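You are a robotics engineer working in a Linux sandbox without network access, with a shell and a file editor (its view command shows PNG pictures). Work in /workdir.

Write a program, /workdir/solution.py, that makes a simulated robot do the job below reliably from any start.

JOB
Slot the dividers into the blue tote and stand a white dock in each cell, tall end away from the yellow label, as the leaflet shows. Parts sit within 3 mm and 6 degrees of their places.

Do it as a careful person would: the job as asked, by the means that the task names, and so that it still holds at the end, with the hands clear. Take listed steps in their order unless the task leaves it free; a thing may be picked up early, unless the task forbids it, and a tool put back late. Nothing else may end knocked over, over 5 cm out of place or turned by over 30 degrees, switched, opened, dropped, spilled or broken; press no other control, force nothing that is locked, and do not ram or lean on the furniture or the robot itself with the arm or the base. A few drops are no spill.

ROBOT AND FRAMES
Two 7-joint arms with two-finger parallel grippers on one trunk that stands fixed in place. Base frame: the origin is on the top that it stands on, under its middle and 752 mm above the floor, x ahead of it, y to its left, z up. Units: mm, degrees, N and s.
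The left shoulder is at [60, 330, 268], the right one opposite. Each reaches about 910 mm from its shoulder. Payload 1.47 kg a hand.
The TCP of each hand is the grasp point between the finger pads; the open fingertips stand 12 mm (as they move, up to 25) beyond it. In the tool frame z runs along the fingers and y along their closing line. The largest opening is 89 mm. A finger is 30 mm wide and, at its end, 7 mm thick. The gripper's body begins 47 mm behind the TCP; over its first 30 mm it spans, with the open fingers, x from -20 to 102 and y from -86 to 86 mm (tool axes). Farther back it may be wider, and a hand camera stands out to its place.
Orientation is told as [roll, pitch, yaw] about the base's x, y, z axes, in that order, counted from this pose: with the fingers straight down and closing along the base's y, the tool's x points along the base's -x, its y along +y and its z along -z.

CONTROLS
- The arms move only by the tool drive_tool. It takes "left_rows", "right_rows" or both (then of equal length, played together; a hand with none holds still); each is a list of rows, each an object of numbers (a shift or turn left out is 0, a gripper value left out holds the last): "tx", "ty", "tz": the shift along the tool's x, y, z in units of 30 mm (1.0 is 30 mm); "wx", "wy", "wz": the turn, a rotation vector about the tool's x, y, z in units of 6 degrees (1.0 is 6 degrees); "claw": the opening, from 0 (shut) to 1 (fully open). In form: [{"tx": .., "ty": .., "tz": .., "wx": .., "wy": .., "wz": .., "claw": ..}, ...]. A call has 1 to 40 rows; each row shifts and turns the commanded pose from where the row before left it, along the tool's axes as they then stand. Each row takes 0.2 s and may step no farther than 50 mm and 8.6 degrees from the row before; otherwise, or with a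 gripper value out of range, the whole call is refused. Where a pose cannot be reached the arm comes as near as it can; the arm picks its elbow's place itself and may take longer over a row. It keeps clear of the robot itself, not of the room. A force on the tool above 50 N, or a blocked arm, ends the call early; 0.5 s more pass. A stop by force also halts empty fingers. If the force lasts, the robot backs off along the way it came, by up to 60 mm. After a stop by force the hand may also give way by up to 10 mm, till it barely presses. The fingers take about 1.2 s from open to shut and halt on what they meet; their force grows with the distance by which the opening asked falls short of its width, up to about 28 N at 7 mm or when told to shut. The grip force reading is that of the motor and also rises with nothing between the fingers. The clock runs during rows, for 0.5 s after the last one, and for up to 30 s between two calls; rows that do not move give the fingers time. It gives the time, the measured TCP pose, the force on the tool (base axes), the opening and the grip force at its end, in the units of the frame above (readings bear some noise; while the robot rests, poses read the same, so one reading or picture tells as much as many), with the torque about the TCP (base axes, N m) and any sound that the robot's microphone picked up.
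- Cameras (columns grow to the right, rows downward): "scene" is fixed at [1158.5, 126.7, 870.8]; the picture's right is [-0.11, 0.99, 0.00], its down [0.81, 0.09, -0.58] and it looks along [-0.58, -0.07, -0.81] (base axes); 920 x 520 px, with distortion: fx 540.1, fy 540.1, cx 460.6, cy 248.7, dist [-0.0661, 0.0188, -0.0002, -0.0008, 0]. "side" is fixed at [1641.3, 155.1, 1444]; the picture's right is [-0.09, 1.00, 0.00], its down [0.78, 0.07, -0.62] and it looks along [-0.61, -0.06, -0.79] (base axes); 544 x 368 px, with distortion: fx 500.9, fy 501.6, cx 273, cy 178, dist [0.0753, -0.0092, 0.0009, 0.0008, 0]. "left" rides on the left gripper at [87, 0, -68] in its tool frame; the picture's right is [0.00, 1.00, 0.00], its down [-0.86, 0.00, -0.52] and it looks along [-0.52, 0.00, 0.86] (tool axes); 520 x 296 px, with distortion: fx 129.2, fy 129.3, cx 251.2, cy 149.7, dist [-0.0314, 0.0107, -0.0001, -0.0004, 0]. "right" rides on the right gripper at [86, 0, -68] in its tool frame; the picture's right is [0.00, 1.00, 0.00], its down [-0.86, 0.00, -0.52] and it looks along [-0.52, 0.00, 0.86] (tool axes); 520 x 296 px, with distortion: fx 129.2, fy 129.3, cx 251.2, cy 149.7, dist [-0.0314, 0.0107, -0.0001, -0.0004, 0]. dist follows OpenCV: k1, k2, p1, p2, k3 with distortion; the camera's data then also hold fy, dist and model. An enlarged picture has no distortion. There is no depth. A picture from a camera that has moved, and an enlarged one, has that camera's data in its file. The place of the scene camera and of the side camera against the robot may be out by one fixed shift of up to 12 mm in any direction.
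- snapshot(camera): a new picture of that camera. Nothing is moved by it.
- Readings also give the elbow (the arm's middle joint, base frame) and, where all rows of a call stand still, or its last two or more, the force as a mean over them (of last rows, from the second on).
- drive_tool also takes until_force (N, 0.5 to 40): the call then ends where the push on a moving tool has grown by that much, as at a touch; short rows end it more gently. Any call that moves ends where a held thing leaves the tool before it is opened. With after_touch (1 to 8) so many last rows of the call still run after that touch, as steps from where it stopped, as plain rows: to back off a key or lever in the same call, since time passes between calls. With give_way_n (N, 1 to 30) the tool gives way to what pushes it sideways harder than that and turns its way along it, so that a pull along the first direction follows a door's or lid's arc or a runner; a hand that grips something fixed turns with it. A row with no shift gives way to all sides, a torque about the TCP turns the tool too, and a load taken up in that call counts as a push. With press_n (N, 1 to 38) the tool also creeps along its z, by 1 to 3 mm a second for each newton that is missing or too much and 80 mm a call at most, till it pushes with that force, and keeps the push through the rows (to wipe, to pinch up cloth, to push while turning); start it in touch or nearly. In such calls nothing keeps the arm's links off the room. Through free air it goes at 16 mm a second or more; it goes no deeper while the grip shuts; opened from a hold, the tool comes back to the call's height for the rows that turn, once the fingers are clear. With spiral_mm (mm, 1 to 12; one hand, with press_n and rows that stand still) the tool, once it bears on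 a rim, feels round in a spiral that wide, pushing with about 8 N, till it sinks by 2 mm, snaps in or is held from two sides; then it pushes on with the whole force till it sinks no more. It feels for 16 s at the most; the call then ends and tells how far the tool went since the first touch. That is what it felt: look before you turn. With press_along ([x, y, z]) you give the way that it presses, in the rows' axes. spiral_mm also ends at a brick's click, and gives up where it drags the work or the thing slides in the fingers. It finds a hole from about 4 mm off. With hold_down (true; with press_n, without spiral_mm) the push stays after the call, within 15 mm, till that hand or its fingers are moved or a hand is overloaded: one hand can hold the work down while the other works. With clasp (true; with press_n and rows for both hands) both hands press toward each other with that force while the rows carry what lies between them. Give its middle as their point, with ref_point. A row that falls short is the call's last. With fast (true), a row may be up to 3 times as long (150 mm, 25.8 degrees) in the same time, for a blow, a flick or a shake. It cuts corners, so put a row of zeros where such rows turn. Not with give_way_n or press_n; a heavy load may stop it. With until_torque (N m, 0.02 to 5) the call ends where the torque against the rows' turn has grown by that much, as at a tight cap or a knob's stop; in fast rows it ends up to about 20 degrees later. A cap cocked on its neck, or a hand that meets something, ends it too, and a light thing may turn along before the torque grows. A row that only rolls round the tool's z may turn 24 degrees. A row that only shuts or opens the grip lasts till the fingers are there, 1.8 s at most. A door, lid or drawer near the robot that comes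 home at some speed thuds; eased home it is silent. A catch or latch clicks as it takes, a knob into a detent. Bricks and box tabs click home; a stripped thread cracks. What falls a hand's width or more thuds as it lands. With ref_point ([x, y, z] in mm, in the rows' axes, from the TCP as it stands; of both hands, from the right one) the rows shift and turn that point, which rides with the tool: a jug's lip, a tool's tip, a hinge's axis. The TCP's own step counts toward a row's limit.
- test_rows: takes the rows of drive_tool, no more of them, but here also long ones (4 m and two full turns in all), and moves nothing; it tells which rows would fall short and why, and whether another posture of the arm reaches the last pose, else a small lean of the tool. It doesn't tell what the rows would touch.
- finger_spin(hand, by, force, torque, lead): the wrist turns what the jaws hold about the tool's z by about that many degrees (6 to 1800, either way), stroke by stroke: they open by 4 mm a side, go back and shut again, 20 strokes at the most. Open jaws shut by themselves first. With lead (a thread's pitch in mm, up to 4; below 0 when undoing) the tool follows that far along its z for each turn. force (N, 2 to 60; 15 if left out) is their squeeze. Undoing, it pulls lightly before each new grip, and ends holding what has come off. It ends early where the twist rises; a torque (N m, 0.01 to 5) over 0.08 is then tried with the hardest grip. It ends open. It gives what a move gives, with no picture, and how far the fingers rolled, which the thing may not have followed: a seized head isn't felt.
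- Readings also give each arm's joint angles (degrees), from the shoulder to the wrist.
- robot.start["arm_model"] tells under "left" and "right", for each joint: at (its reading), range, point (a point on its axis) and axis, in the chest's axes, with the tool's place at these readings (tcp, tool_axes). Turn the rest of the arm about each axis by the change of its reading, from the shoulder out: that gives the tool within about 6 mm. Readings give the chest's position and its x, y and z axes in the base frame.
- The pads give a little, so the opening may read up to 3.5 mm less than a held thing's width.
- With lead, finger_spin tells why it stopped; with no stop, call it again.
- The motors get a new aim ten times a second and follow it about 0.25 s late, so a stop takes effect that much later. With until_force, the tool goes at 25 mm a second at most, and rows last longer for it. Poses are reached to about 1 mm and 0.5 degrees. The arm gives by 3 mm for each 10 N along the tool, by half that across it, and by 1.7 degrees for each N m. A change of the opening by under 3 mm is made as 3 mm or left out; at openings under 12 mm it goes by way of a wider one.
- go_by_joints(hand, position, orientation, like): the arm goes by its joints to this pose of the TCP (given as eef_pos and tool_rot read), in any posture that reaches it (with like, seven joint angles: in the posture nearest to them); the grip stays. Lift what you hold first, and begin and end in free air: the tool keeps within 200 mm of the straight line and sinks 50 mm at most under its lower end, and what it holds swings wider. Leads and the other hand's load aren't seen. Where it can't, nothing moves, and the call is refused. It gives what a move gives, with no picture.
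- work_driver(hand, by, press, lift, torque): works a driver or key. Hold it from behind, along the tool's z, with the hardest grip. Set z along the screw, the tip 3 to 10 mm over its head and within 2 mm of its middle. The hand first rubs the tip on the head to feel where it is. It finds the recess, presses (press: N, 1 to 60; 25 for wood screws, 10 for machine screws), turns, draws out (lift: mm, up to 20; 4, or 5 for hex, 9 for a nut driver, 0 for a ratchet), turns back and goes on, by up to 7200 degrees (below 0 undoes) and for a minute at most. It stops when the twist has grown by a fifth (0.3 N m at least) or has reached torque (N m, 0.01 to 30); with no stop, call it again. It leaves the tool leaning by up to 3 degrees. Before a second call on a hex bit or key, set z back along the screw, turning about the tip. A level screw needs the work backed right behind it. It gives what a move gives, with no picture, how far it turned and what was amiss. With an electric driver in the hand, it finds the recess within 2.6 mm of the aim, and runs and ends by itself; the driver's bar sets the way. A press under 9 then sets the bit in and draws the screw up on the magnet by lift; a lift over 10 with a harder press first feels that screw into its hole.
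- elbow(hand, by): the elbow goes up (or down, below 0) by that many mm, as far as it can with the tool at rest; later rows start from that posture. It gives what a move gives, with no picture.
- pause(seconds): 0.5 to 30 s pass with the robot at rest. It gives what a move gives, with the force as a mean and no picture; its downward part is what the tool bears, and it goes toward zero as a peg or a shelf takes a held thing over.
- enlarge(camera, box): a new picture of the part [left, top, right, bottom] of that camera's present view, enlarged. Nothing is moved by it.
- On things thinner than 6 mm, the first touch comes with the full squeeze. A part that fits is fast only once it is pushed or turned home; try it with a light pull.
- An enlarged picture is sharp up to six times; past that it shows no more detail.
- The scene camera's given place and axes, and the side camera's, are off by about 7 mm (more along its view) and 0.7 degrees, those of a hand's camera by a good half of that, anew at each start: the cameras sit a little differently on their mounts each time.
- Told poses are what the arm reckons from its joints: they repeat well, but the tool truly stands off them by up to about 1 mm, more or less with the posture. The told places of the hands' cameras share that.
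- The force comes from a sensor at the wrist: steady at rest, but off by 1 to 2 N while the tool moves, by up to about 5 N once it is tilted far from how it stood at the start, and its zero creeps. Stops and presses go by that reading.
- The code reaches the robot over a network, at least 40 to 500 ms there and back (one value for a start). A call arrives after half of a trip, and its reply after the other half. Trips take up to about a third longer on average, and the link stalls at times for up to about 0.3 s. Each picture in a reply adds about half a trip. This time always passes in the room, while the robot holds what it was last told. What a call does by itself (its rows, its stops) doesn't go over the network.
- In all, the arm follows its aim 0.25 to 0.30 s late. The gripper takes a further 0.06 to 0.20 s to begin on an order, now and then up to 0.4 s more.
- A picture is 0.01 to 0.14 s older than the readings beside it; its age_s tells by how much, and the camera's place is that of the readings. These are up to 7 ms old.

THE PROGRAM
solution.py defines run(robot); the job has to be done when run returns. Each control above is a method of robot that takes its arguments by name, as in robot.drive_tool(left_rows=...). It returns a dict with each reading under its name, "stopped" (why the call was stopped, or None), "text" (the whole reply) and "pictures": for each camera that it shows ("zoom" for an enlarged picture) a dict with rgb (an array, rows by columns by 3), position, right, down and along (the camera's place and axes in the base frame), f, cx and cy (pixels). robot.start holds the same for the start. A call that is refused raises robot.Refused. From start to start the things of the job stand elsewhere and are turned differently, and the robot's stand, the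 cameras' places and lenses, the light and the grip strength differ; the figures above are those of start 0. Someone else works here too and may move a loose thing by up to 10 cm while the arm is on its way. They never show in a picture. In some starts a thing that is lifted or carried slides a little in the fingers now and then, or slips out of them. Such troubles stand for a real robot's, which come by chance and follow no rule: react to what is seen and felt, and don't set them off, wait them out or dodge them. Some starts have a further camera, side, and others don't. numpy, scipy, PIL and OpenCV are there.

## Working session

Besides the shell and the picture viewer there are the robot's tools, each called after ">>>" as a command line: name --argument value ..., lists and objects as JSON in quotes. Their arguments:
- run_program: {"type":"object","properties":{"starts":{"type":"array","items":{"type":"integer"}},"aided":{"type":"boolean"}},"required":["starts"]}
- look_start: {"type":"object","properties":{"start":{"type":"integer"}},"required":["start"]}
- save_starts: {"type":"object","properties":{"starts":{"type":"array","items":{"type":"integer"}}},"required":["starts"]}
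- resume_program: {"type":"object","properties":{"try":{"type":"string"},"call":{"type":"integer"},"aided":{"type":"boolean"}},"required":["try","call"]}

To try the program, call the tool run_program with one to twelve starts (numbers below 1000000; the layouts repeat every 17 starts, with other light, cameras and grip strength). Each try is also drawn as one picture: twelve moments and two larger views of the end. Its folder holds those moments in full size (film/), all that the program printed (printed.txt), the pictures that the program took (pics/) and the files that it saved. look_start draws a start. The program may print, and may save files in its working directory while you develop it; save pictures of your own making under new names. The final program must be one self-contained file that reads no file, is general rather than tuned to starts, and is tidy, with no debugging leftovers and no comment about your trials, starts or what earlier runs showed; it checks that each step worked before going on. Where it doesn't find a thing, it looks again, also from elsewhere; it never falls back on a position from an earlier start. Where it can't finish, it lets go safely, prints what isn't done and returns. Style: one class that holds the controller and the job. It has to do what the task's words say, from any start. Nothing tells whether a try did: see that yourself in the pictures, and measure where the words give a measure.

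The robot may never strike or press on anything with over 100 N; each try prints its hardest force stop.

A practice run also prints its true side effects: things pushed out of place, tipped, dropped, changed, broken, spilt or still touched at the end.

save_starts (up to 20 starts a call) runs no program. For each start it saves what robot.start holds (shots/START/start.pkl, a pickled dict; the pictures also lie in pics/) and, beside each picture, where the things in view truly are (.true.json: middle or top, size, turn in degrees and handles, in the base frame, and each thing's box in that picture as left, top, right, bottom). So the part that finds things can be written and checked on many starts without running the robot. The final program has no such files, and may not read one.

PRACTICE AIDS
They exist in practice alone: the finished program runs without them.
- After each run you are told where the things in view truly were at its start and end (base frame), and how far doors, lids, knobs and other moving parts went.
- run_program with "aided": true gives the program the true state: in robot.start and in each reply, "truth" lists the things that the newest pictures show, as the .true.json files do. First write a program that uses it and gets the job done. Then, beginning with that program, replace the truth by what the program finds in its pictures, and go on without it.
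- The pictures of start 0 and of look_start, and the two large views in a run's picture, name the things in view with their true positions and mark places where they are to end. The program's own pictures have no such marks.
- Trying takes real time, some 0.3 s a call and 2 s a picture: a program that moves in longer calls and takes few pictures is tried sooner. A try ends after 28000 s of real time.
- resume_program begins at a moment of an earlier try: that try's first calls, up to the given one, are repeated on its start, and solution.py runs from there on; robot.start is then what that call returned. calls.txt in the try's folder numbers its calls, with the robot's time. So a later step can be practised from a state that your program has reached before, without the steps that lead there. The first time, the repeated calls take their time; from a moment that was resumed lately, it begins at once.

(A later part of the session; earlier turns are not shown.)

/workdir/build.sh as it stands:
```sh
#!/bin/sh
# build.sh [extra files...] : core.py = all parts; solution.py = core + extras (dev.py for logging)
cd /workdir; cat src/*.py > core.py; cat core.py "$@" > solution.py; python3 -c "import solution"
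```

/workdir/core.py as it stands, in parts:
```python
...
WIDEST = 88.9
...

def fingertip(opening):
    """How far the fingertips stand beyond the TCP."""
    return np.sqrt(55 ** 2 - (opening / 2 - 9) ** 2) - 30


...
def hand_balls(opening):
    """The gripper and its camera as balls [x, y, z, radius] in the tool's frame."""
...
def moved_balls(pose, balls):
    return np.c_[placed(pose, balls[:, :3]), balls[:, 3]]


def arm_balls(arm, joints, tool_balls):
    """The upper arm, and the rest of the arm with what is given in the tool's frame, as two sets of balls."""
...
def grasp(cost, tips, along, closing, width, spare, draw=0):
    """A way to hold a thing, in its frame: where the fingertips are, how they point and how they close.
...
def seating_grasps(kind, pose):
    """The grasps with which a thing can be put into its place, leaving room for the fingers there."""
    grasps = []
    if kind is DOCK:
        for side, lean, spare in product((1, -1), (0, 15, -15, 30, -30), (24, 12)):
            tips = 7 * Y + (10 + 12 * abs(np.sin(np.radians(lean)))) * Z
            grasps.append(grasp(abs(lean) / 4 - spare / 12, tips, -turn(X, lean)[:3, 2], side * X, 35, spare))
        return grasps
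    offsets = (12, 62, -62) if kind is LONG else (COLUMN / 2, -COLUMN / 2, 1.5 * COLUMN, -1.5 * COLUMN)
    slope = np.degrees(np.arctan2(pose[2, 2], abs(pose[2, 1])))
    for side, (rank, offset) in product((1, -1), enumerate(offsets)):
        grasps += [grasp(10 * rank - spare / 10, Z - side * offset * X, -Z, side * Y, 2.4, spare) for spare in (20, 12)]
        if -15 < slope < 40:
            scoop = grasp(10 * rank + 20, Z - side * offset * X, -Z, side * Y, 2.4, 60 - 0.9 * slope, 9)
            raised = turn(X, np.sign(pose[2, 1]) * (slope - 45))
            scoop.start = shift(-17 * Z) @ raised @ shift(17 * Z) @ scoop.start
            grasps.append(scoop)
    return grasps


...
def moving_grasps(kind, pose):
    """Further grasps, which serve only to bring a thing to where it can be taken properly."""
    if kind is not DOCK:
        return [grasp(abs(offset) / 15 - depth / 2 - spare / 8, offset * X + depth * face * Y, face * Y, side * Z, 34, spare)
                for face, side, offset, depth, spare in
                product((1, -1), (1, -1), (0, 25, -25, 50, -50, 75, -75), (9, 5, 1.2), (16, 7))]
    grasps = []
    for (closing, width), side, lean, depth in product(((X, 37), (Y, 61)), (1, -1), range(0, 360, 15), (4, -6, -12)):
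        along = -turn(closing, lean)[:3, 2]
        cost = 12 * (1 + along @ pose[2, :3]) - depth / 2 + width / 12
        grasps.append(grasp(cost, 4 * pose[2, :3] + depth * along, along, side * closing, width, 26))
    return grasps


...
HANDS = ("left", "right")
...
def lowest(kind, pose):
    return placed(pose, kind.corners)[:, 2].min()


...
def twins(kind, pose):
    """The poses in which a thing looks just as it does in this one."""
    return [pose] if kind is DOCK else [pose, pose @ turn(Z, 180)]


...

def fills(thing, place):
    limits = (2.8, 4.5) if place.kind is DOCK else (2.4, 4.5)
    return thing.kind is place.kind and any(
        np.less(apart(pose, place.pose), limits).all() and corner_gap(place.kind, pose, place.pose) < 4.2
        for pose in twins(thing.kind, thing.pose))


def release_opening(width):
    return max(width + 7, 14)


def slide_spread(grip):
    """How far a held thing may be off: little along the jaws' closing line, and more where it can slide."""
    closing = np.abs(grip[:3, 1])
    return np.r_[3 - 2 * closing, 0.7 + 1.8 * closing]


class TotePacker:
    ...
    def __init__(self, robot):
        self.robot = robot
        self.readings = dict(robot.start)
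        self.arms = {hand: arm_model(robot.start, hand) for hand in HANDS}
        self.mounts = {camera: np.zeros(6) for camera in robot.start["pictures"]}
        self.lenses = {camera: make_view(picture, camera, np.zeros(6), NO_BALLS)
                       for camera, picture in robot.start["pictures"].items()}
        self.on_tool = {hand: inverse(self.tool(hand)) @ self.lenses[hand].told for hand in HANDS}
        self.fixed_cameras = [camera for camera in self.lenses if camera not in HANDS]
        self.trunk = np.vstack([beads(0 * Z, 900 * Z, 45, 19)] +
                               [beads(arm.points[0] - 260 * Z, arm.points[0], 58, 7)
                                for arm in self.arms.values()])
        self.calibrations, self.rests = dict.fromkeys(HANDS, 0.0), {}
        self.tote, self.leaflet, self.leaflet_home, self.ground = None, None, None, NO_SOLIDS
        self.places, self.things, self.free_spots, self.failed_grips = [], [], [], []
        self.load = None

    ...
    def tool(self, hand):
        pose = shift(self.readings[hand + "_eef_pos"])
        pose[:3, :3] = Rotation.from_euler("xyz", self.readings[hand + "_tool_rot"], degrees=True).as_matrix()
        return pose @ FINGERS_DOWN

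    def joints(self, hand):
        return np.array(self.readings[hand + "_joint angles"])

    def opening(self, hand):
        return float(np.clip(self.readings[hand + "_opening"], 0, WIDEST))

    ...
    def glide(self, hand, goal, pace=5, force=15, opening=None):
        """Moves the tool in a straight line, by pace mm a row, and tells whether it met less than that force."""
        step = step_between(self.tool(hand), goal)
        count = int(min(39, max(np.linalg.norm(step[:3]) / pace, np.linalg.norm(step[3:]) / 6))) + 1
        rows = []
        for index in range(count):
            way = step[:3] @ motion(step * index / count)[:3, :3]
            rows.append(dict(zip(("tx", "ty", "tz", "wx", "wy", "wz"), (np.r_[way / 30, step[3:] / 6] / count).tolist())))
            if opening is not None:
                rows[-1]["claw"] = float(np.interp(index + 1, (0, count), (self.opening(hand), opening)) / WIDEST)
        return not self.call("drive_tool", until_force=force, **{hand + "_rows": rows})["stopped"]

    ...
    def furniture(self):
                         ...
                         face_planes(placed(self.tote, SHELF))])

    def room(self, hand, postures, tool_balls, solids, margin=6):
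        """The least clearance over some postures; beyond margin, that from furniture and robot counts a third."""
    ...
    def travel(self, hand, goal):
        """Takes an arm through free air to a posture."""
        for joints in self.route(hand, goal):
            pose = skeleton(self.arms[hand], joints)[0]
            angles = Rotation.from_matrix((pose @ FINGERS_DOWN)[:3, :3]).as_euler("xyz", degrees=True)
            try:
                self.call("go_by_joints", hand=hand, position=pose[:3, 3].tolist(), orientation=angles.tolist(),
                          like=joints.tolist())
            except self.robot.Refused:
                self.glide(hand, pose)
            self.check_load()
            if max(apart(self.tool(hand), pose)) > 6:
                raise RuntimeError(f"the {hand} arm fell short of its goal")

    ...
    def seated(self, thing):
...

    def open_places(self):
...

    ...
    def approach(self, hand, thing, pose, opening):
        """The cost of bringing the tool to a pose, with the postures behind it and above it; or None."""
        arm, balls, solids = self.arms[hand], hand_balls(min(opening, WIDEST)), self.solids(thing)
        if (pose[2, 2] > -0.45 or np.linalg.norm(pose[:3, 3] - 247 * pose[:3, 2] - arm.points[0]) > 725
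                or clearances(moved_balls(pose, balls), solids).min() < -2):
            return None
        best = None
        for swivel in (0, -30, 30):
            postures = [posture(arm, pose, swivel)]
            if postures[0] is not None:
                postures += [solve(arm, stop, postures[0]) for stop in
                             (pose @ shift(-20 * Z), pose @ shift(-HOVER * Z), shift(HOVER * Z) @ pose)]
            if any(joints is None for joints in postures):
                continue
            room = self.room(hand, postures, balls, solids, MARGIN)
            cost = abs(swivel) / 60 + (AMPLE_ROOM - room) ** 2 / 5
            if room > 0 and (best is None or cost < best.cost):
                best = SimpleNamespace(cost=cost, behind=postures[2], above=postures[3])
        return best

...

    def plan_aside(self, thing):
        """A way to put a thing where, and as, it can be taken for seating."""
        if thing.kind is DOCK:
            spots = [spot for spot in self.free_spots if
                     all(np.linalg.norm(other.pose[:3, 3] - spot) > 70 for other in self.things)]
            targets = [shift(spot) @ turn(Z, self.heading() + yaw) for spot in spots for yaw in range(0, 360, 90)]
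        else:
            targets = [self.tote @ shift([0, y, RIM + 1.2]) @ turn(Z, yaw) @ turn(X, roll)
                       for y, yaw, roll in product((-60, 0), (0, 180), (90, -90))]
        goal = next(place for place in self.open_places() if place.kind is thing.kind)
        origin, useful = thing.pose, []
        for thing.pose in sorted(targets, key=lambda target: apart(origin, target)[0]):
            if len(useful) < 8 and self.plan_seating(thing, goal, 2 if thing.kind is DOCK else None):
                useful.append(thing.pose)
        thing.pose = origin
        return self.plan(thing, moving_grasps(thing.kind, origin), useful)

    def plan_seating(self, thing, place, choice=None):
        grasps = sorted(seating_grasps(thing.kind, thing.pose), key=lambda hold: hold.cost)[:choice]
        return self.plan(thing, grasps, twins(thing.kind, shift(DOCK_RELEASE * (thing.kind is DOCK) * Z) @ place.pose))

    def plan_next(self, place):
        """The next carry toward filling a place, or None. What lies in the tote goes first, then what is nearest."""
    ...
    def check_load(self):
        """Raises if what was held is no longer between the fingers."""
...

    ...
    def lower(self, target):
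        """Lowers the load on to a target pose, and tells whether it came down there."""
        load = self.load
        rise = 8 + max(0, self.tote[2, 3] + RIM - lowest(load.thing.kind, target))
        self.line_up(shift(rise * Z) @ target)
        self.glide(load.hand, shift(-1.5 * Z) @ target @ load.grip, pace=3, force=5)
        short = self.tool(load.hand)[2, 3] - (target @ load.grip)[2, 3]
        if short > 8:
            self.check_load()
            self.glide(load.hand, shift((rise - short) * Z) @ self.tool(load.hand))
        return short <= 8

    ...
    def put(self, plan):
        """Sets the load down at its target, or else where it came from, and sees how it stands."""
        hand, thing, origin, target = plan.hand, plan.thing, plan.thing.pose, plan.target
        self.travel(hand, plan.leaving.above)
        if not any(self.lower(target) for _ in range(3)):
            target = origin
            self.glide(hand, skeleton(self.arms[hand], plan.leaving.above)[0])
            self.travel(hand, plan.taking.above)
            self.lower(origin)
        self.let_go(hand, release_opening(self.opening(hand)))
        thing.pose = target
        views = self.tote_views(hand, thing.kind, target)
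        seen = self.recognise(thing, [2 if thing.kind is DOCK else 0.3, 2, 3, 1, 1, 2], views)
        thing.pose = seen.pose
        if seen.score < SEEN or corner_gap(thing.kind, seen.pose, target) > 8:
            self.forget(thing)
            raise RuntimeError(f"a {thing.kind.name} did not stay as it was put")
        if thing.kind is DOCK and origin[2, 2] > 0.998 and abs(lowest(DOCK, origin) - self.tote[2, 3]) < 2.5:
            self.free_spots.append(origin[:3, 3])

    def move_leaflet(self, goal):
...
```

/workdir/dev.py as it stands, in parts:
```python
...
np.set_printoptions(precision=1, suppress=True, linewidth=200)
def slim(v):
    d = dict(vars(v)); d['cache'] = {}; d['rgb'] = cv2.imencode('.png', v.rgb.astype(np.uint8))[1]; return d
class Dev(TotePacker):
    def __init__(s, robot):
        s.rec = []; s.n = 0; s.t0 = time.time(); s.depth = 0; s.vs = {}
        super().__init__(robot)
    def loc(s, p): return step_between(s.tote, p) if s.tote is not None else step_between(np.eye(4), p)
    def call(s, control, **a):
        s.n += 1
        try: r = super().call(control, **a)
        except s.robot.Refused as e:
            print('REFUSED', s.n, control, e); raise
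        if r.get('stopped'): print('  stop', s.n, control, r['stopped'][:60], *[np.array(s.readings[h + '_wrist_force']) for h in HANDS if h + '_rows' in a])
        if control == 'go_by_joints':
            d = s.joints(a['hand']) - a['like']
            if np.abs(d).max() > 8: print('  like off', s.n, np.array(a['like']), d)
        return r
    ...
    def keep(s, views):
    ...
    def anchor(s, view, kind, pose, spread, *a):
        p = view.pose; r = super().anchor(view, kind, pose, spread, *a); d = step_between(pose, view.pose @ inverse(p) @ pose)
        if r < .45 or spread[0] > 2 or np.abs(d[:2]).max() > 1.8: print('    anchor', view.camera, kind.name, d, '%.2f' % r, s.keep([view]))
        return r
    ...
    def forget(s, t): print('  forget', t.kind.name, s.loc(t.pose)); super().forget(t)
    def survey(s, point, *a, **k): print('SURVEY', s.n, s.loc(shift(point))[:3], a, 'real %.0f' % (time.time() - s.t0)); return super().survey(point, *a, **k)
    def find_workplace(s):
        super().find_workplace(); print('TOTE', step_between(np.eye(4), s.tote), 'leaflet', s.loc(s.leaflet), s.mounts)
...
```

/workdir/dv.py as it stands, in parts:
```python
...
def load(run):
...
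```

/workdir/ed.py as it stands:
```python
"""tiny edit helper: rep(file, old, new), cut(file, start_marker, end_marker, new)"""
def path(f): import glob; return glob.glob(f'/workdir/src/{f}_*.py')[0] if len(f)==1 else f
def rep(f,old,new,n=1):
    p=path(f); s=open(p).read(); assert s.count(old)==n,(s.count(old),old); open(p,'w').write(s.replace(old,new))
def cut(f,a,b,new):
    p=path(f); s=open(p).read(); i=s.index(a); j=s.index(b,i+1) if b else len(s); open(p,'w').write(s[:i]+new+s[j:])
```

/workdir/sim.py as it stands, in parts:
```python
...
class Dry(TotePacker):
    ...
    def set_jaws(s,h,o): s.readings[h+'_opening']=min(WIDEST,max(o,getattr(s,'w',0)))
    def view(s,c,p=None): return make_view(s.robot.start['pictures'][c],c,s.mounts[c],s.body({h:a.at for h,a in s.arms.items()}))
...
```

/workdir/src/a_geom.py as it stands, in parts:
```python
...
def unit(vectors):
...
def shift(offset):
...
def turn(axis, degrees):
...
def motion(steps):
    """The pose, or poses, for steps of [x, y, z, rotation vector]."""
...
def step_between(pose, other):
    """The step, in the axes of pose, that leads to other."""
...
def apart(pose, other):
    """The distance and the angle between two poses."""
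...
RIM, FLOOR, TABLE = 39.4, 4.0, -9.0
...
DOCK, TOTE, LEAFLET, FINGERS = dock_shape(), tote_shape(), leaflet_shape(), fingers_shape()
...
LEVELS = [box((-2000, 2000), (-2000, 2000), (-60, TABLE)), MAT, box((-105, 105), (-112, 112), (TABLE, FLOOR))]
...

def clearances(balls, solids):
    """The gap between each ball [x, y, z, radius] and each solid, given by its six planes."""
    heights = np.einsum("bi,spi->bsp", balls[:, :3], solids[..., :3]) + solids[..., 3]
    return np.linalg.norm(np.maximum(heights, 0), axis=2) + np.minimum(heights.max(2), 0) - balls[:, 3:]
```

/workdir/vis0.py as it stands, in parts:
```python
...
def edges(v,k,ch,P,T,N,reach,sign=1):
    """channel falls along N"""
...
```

```bash
cd /workdir && cat > e4.py <<'EOF'
from ed import *
cut('e','def fills','def release_opening','''def fills(thing, place):
    """Whether a thing sits in a place. A divider's ends hide in the slots, so it is seen less well lengthwise."""
    limits = [2.6, 2.6, 6, 6, 6, 4.5] if place.kind is DOCK else [8, 2.4, 4, 8, 2, 1.2]
    return thing.kind is place.kind and any(
        np.linalg.norm((step_between(place.pose, pose) / limits).reshape(2, 3), axis=1).max() < 1
        for pose in twins(thing.kind, thing.pose))


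''')
rep('e','''        step = step_between(self.tool(hand), goal)
''','''        step = step_between(self.aim(hand), goal)
        self.goals[hand] = goal
''')
rep('e','''    def joints(self, hand):''','''    def aim(self, hand):
        """The commanded pose, from which rows count: the tool stands a little off it, unless it was stopped."""
        step = step_between(self.tool(hand), self.goals[hand])
        return self.tool(hand) @ motion(0.7 * step * (np.abs(step).max() < 1.5))

    def joints(self, hand):''')
rep('e','''                          like=joints.tolist())
''','''                          like=joints.tolist())
                self.goals[hand] = pose
''')
rep('e','''        self.calibrations, self.rests =''','''        self.goals = {hand: self.tool(hand) for hand in HANDS}
        self.calibrations, self.rests =''')
rep('e','self.places, self.things, self.free_spots, self.failed_grips = [], [], [], []','self.places, self.things, self.failed_grips = [], [], []')
rep('e','return np.r_[3 - 2 * closing, 0.7 + 1.8 * closing]','return np.r_[3.5 - 2.5 * closing, 0.7 + 3.3 * closing]')
rep('f','pace=3, force=5)','pace=3, force=8)')
rep('f','''        if thing.kind is DOCK and origin[2, 2] > 0.998 and abs(lowest(DOCK, origin) - self.tote[2, 3]) < 2.5:
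            self.free_spots.append(origin[:3, 3])
''','')
cut('f','    def plan_aside','    def plan_seating','''    def spots(self, thing, poses):
        """Those of some poses in the tote's frame where there is room for a thing, the nearest first."""
        skin = np.c_[thing.kind.edges[:, 0], np.full(len(thing.kind.edges), 10 if thing.kind is DOCK else -1)]
        solids = self.solids(thing)[len(LEVELS):]
        return sorted((pose for pose in self.tote @ poses if clearances(moved_balls(pose, skin), solids).min() > 0),
                      key=lambda pose: apart(thing.pose, pose)[0])

    def plan_aside(self, thing):
        """A way to put a thing where, and as, it can be taken for seating; or a dock from its top on to its end."""
        goal = next(place for place in self.open_places() if place.kind is thing.kind)
        origin, useful = thing.pose, []
        for thing.pose in self.spots(thing, DOCK_SPOTS if thing.kind is DOCK else DIVIDER_SPOTS):
            if len(useful) < 20 and self.plan_seating(thing, goal, 2 if thing.kind is DOCK else None):
                useful.append(thing.pose)
        thing.pose, grasps = origin, moving_grasps(thing.kind, origin)
        plan = self.plan(thing, grasps, useful)
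        if plan is None and thing.kind is DOCK and origin[2, 2] < -0.35:
            return self.plan(thing, grasps, self.spots(thing, DOCK_SPOTS @ shift(9 * Z) @ turn(X, -93.5))[:20])
        return plan

''')
rep('a','''

def clearances''','''DOCK_SPOTS = np.array([shift([x, y, 23]) @ turn(Z, yaw) for x, y, yaw in
                       product((-320, -245, -170, 170, 245, 320), (-95, -50, -5), range(0, 360, 90))])
DIVIDER_SPOTS = np.array([shift([0, y, RIM + 1.2]) @ turn(Z, yaw) @ turn(X, roll)
                          for y, yaw, roll in product((-60, 0), (0, 180), (90, -90))])


def clearances''')
cut('d','        for side, lean, spare in product','        return grasps','''        for side, lean, spare, height in product((1, -1), (0, 15, -15, 30, -30), (24, 12), (10, 14)):
            tips = (2 * height - 18) * Y + max(height, 9 + 12 * abs(np.sin(np.radians(lean)))) * Z
            cost = abs(lean) / 4 - spare / 12 + 3 * (height - 10)
            grasps.append(grasp(cost, tips, -turn(X, lean)[:3, 2], side * X, 35, spare))
''')
rep('dev.py','''    def survey(s, point, *a, **k): print('SURVEY', s.n, s.loc(shift(point))[:3], a, 'real %.0f' % (time.time() - s.t0)); return super().survey(point, *a, **k)
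''','''    def view(s, *a):
        v = super().view(*a); s.last.append(v); return v
    def survey(s, point, fallen):
        s.surveys += 1; assert s.surveys <= MAX_SURVEYS
        print('SURVEY', s.n, s.loc(shift(point))[:3], fallen, 'real %.0f' % (time.time() - s.t0)); s.last = []; r = super().survey(point, fallen)
        T = [t for t in s.readings.get('truth') or [] if all(np.linalg.norm(t['centre'] - o.pose[:3, 3]) > 6 for o in s.things)]
        if len(T) < 4: print('  LOST', len(s.rec), [(t['name'][:5], s.loc(shift(t['centre']) @ turn(Z, t['yaw']))[[0, 1, 2, 5]].round().tolist(), t['tilt']) for t in T])
        s.rec.append(dict(who='hunt', kind='', score=0, point=point, fallen=fallen, views=s.keep([v for v in s.last if not hasattr(v, 'fingers')]), things=[(t.kind.name, t.pose) for t in s.things], lost=T, truth=s.readings.get('truth'), tote=s.tote, leaflet=s.leaflet))
        return r
    def put(s, p):
        if DROPS and not getattr(p.thing, 'odd', 0) and s.random.random() < s.rates[p.thing.kind is DOCK] and s.fresh:
            a = s.joints(p.hand); s.travel(p.hand, a + s.random.uniform(0.05, .85) * (p.leaving.above - a)); s.fresh = False
            w = unit((p.target - s.tool(p.hand))[:3, 3] * [1, 1, 0]) @ s.tool(p.hand)[:3, :3] * .9; print('  DROP', s.n)
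            s.call('drive_tool', **{p.hand + '_rows': [dict(tx=w[0], ty=w[1], tz=w[2], claw=min(1, (s.opening(p.hand) + 20) / WIDEST))] * 3}); s.set_jaws(p.hand, 0); s.check_load()
        super().put(p); s.surveys = 0; s.fresh = s.seated(p.thing)
''')
rep('dev.py',"        super().__init__(robot)\n","        s.last = []; s.surveys = 0; s.fresh = True; s.random = np.random.default_rng(int(robot.start['pictures']['scene']['rgb'].sum()))\n        s.rates = DROPS and DROPS[s.random.integers(len(DROPS))]; super().__init__(robot)\n")
rep('dev.py',"        p = view.pose; r = super().anchor","        if kind is FINGERS: view.fingers = 1\n        p = view.pose; r = super().anchor")
rep('dev.py',"def slim","DROPS, MAX_SURVEYS = [(.9, .7), (0, .8)], 4\ndef slim")
rep('dev.py',"if np.abs(d).max() > 8:","if np.abs(d).max() > 16:")
rep('lg.py',"  DROP","  LOST|Assert")
EOF
python3 e4.py && sed -n '/^PLACES +=/,/^def clear/p' src/a_geom.py | tail -12 && ./build.sh dev.py && cat sim.py | head -50
```

```text
PLACES += [(CROSS, shift([0, row * ROW, FLOOR + 17])) for row in (0.5, -0.5)]
PLACES += [(DOCK, shift([column * COLUMN, row * ROW, FLOOR + 23.5]))
           for row, column in product((1, 0, -1), (-1.5, -0.5, 0.5, 1.5))]
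DOCK_SPOTS = np.array([shift([x, y, 23]) @ turn(Z, yaw) for x, y, yaw in
                       product((-320, -245, -170, 170, 245, 320), (-95, -50, -5), range(0, 360, 90))])
DIVIDER_SPOTS = np.array([shift([0, y, RIM + 1.2]) @ turn(Z, yaw) @ turn(X, roll)
                          for y, yaw, roll in product((-60, 0), (0, 180), (90, -90))])


def clearances(balls, solids):
"""planner-only dry run on the saved layouts"""
from dv import *
L=pickle.load(open('layouts.pkl','rb'))
class Rb:
    class Refused(Exception): pass
class Dry(TotePacker):
    def __init__(s,i):
        r=Rb(); r.start=pickle.load(open(f'shots/{i}/start.pkl','rb')); super().__init__(r); s.i=i; s.log=[]; s.moves=0
    def setj(s,h,q):
        p=skeleton(s.arms[h],q)[0]; s.readings[h+'_joint angles']=q; s.readings[h+'_eef_pos']=p[:3,3]; s.readings[h+'_tool_rot']=Rotation.from_matrix((p@FINGERS_DOWN)[:3,:3]).as_euler('xyz',degrees=True)
    def call(s,c,**a): s.moves+=1; s.setj(a['hand'],np.array(a['like']))
    def glide(s,h,g,**k):
        q=s.joints(h); a=s.tool(h); st=step_between(a,g)
        for f in (.25,.5,.75,1):
            q=solve(s.arms[h],a@motion(st*f),q)
            if q is None: s.log.append('!noik'); return True
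            if s.rests and s.places and not getattr(s,'lf',0):
                r=s.room(h,[q],hand_balls(s.opening(h)),NO_SOLIDS)
                if r<0: s.log.append('!%.0f'%r)
        s.setj(h,q); return True
    def set_jaws(s,h,o): s.readings[h+'_opening']=min(WIDEST,max(o,getattr(s,'w',0)))
    def view(s,c,p=None): return make_view(s.robot.start['pictures'][c],c,s.mounts[c],s.body({h:a.at for h,a in s.arms.items()}))
    def calibrate_hand(s,h): pass
    def calibrate_fixed(s,c):
        s.tote=L[s.i]['F']; super().calibrate_fixed(c)
    def find_leaflet(s,views):
        super().find_leaflet([v for v in views if v.camera!='side']); s.log.append(str(step_between(L[s.i]['F'],s.leaflet)[[0,1,2,5]].round()))
    def measure_tote(s):
        for h in (90,-90): s.go_look(s.tote[:3,3],140,s.heading()+h)
    def find_parts(s,h=()):
        if s.things: return
        for u,h in product((-250,250),(0,180)): s.go_look(placed(s.tote,np.array([[u,10,0]]))[0],220,s.heading()+h)
        N=lambda k,p: SimpleNamespace(kind=k,pose=p,score=1)
        s.things=[N(LONG,s.tote@shift([-240,v,17])) for v in (64,102,140)]+[N(CROSS,s.tote@shift([240,v,17])) for v in (64,102)]+[N(DOCK,D) for D in L[s.i]['docks']]
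        s.things=[t for t in s.things if step_between(s.tote,t.pose)[1]<240]
        s.places=s.places[:len(s.things)]
    def fit(s,k,p,*a):
        f=settled(k,inverse(s.tote)@p); return SimpleNamespace(kind=k,pose=p if f is None else s.tote@f,score=1)
    def tote_views(s,*a): return []
    def free_hands(s): raise KeyError
    def pick(s,p):
        s.w=p.hold.width; s.log.append('%s%s%s%.0f'%(p.thing.kind.name[0],p.hand[0].upper(),'' if abs(step_between(s.tote,p.target)[0])<100 else '*%.0f:'%np.degrees(np.arccos(-(p.thing.pose@p.hold.start)[2,2]*.99999)),p.taking.cost+p.leaving.cost)); super().pick(p)
    def move_leaflet(s,g):
        s.log.append('LEAF%.0f'%step_between(s.leaflet,g)[0]); s.lf=1; s.w=3; f=s.find_leaflet; s.find_leaflet=lambda *a:0; super().move_leaflet(g); s.lf=0
if __name__=='__main__':
  for i in map(int,sys.argv[1:]):
    t=time.time(); d=Dry(i); 
    try: d.run()
    except KeyError: pickle.dump({k:v for k,v in vars(d).items() if k not in('robot','find_leaflet')},open(f'v/dry{i}.pkl','wb'))
    print(i,[step_between(d.tote,t.pose)[[0,1,5]].round() for t in d.things if not d.seated(t)][:2],' '.join(d.log),'moves',d.moves,'%.0fs'%(time.time()-t),flush=True)
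```

```bash
cd /workdir && cat simall.sh && timeout 570 ./simall.sh 2>&1 | cut -c1-200 | grep -v packed
```

```text
export OMP_NUM_THREADS=1; (timeout 560 python3 sim.py 0 1 2 3 4 5 6 7 > v/s1.txt 2>&1 &  timeout 560 python3 sim.py 8 9 10 11 12 13 14 15 16 > v/s2.txt 2>&1; wait); grep -hv "is packed" v/s1.txt v/s2.txt | uniq | cut -c1-280
timeout: failed to run command ‘./simall.sh’: Permission denied
```

```bash
cd /workdir && sh simall.sh 2>&1 | sed -E 's/ [lcd][LR][0-9]+//g' | cut -c1-170
```

```text
0 [] [ 24. 218. -12.   7.] [ 10. 202.  -9.   5.] dL*45:12 dR*45:0 LEAF130 dL*15:0 dL*30:1 LEAF-130 moves 73 37s
1 [] [ 26. 241. -13.   6.] [ 30. 205.  -9.   5.] dL*30:11 dR*45:0 LEAF130 LEAF-130 moves 70 40s
2 [] [-19. 211.  -6.   1.] [-11. 206.  -9.   0.] dL*30:11 LEAF130 LEAF-130 moves 65 37s
3 [] [  4. 201.  -5.   1.] [ 13. 195.  -9.   1.] dR*15:0 moves 67 13s
4 [] [ 66. 223. -11.  -5.] [ 59. 203.  -9.  -6.] LEAF130 dL*30:0 LEAF-130 moves 61 22s
5 [] [-54. 222.  -9.  -6.] [-48. 211.  -9.  -7.] dR*45:0 LEAF130 dL*45:1 dL*45:0 LEAF-130 moves 94 47s
6 [] [ 47. 198.  -5.  -1.] [ 38. 190.  -9.  -1.] dL*30:5 dL*30:2 LEAF130 LEAF-130 moves 67 24s
7 [] [ 27. 203.  -5.   3.] [ 38. 192.  -9.   3.] LEAF130 LEAF-130 moves 56 15s
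8 [] [ 39. 202.  -8.  -9.] [ 47. 207.  -9.  -9.] dL*45:3 dL*45:12 moves 57 16s
9 [] [-49. 209. -12.   3.] [-22. 200.  -9.   5.] moves 79 10s
10 [] [ 51. 222. -13.   9.] [ 65. 205.  -9.   7.] dL*30:5 dL*30:13 dL*60:13 moves 60 27s
11 [] [ 68. 203.  -9.  -4.] [ 70. 205.  -9.  -4.] dL*60:2 moves 55 14s
12 [] [ 64. 195. -12.   3.] [ 70. 188.  -9.   2.] dL*45:4 moves 58 14s
13 [] [ 11. 193. -13.   1.] [ 12. 202.  -9.   0.] dL*45:7 LEAF130 LEAF-130 moves 61 24s
Setback: the left arm has no free way.
14 [array([-245.,  -95.,  -90.]), array([244., -92.,   3.])] [ 13. 218. -11.   6.] [ 19. 209.  -9.   5.] dL*30:10 dL*30:13 !-10 moves 53 35s
15 [] [ -0. 210.  -8.  -4.] [  5. 192.  -9.  -3.] LEAF130 LEAF-130 moves 57 21s
16 [] [-26. 223. -14.   6.] [  8. 190.  -9.   2.] moves 76 12s
```

```bash
cd /workdir && cat > t22.py <<'EOF'
from sim import *
d=Dry(14); vars(d).update(pickle.load(open('v/dry14.pkl','rb')))
for h in HANDS: print(h,d.joints(h),d.rests[h],step_between(d.tote,d.tool(h)),d.load and d.load.hand)
p=d.load or d.plan_next(d.open_places()[0]); h=p.hand
print(p.taking,p.leaving,step_between(d.tote,p.target),step_between(d.tote,p.thing.pose))
B=hand_balls(35)
for q in (d.joints(h),p.taking.behind,p.taking.above,p.leaving.above,p.leaving.behind):
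    up,lo=arm_balls(d.arms[h],q,B); print(d.room(h,[q],B,d.solids(p.thing)),clearances(up,d.furniture()).min(0),clearances(lo,d.furniture()).min(0))
EOF
python3 t22.py
```

```text
left [-87.9   3.7 122.8 155.9  -0.4  -3.7  -5.8] [  6.  -33.3   0.   96.6  -0.  116.7  90. ] [-245.   -47.7  107.4  110.4 -110.4   29.6] None
right [ 51.8 -33.3   0.   96.7  -0.  116.7  90. ] [ 51.8 -33.3   0.   96.7  -0.  116.7  90. ] [-551.7  -16.1  512.1 -129.6  124.9   -0. ] None
namespace(cost=np.float64(0.00927004057288903), behind=array([37. , 26.3,  0. , 99.7, -0. , 54.1, -3.3]), above=array([37. , 26.3,  0. , 99.7, -0. , 54.1, -3.3])) namespace(cost=0.0, behind=array([  25.7,   11.4,    0. ,  120.5,   -0. ,   48.1, -104.6]), above=array([  25.7,   11.4,    0. ,  120.5,   -0. ,   48.1, -104.6])) [-77.1 -73.4  27.5   0.    0.  180. ] [-245.  -95.   23.    0.    0.  -90.]
-9.828595749440964 [-23.5  74.2 640.4] [132.1 156.1 361.5]
8 [ 42.7 170.8 595.8] [208.9 308.9 301.3]
8 [ 42.7 170.8 595.8] [208.9 308.9 301.3]
8 [ 52.3 167.7 609.4] [223.2 300.5 374.5]
8 [ 52.3 167.7 609.4] [223.2 300.5 374.5]
```

```bash
cd /workdir && python3 - <<'EOF'
from ed import *
rep('f','''            if any(joints is None for joints in postures):
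''','''            if any(joints is None for joints in postures) or near_singular(postures):
''')
rep('c','def fingertip','''def near_singular(postures):
    """Whether the wrist is nearly straight in one of some neighbouring postures, or a joint swings far between them."""
    return np.abs(postures)[:, 5].min() < 10 or np.ptp(postures, axis=0).max() > 40


def fingertip''')
rep('d','(9, 5, 1.2), (16, 7)','(9, 5, 2.2), (16, 7)')
EOF
./build.sh dev.py; sh simall.sh 2>&1 | sed -E 's/ [lcd][LR][0-9]+//g; s/\[[-0-9. ]+\]//g' | cut -c1-170
```

```text
0 []   dL*45:12 dR*45:0 LEAF130 dL*15:0 dL*30:1 LEAF-130 moves 73 37s
1 []   dL*30:11 dR*45:0 LEAF130 LEAF-130 moves 70 39s
2 []   dL*30:11 LEAF130 LEAF-130 moves 65 35s
3 []   dR*15:0 moves 67 12s
4 []   LEAF130 dL*30:0 LEAF-130 moves 61 19s
5 []   dR*45:0 LEAF130 dL*45:1 dL*45:0 LEAF-130 moves 92 42s
6 []   dL*30:5 dL*30:2 LEAF130 LEAF-130 moves 69 23s
7 []   LEAF130 LEAF-130 moves 56 14s
8 []   dL*45:3 LEAF130 dL*45:0 LEAF-130 moves 60 22s
9 []   moves 79 10s
10 []   dL*30:5 dL*30:13 dL*60:13 moves 60 26s
11 []   dL*60:2 moves 55 14s
12 []   dL*45:4 moves 58 13s
13 []   dL*45:7 LEAF130 LEAF-130 moves 61 23s
14 []   dL*30:10 dL*30:13 LEAF130 LEAF-130 moves 72 53s
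15 []   LEAF130 LEAF-130 moves 57 18s
16 []   moves 76 11s
```

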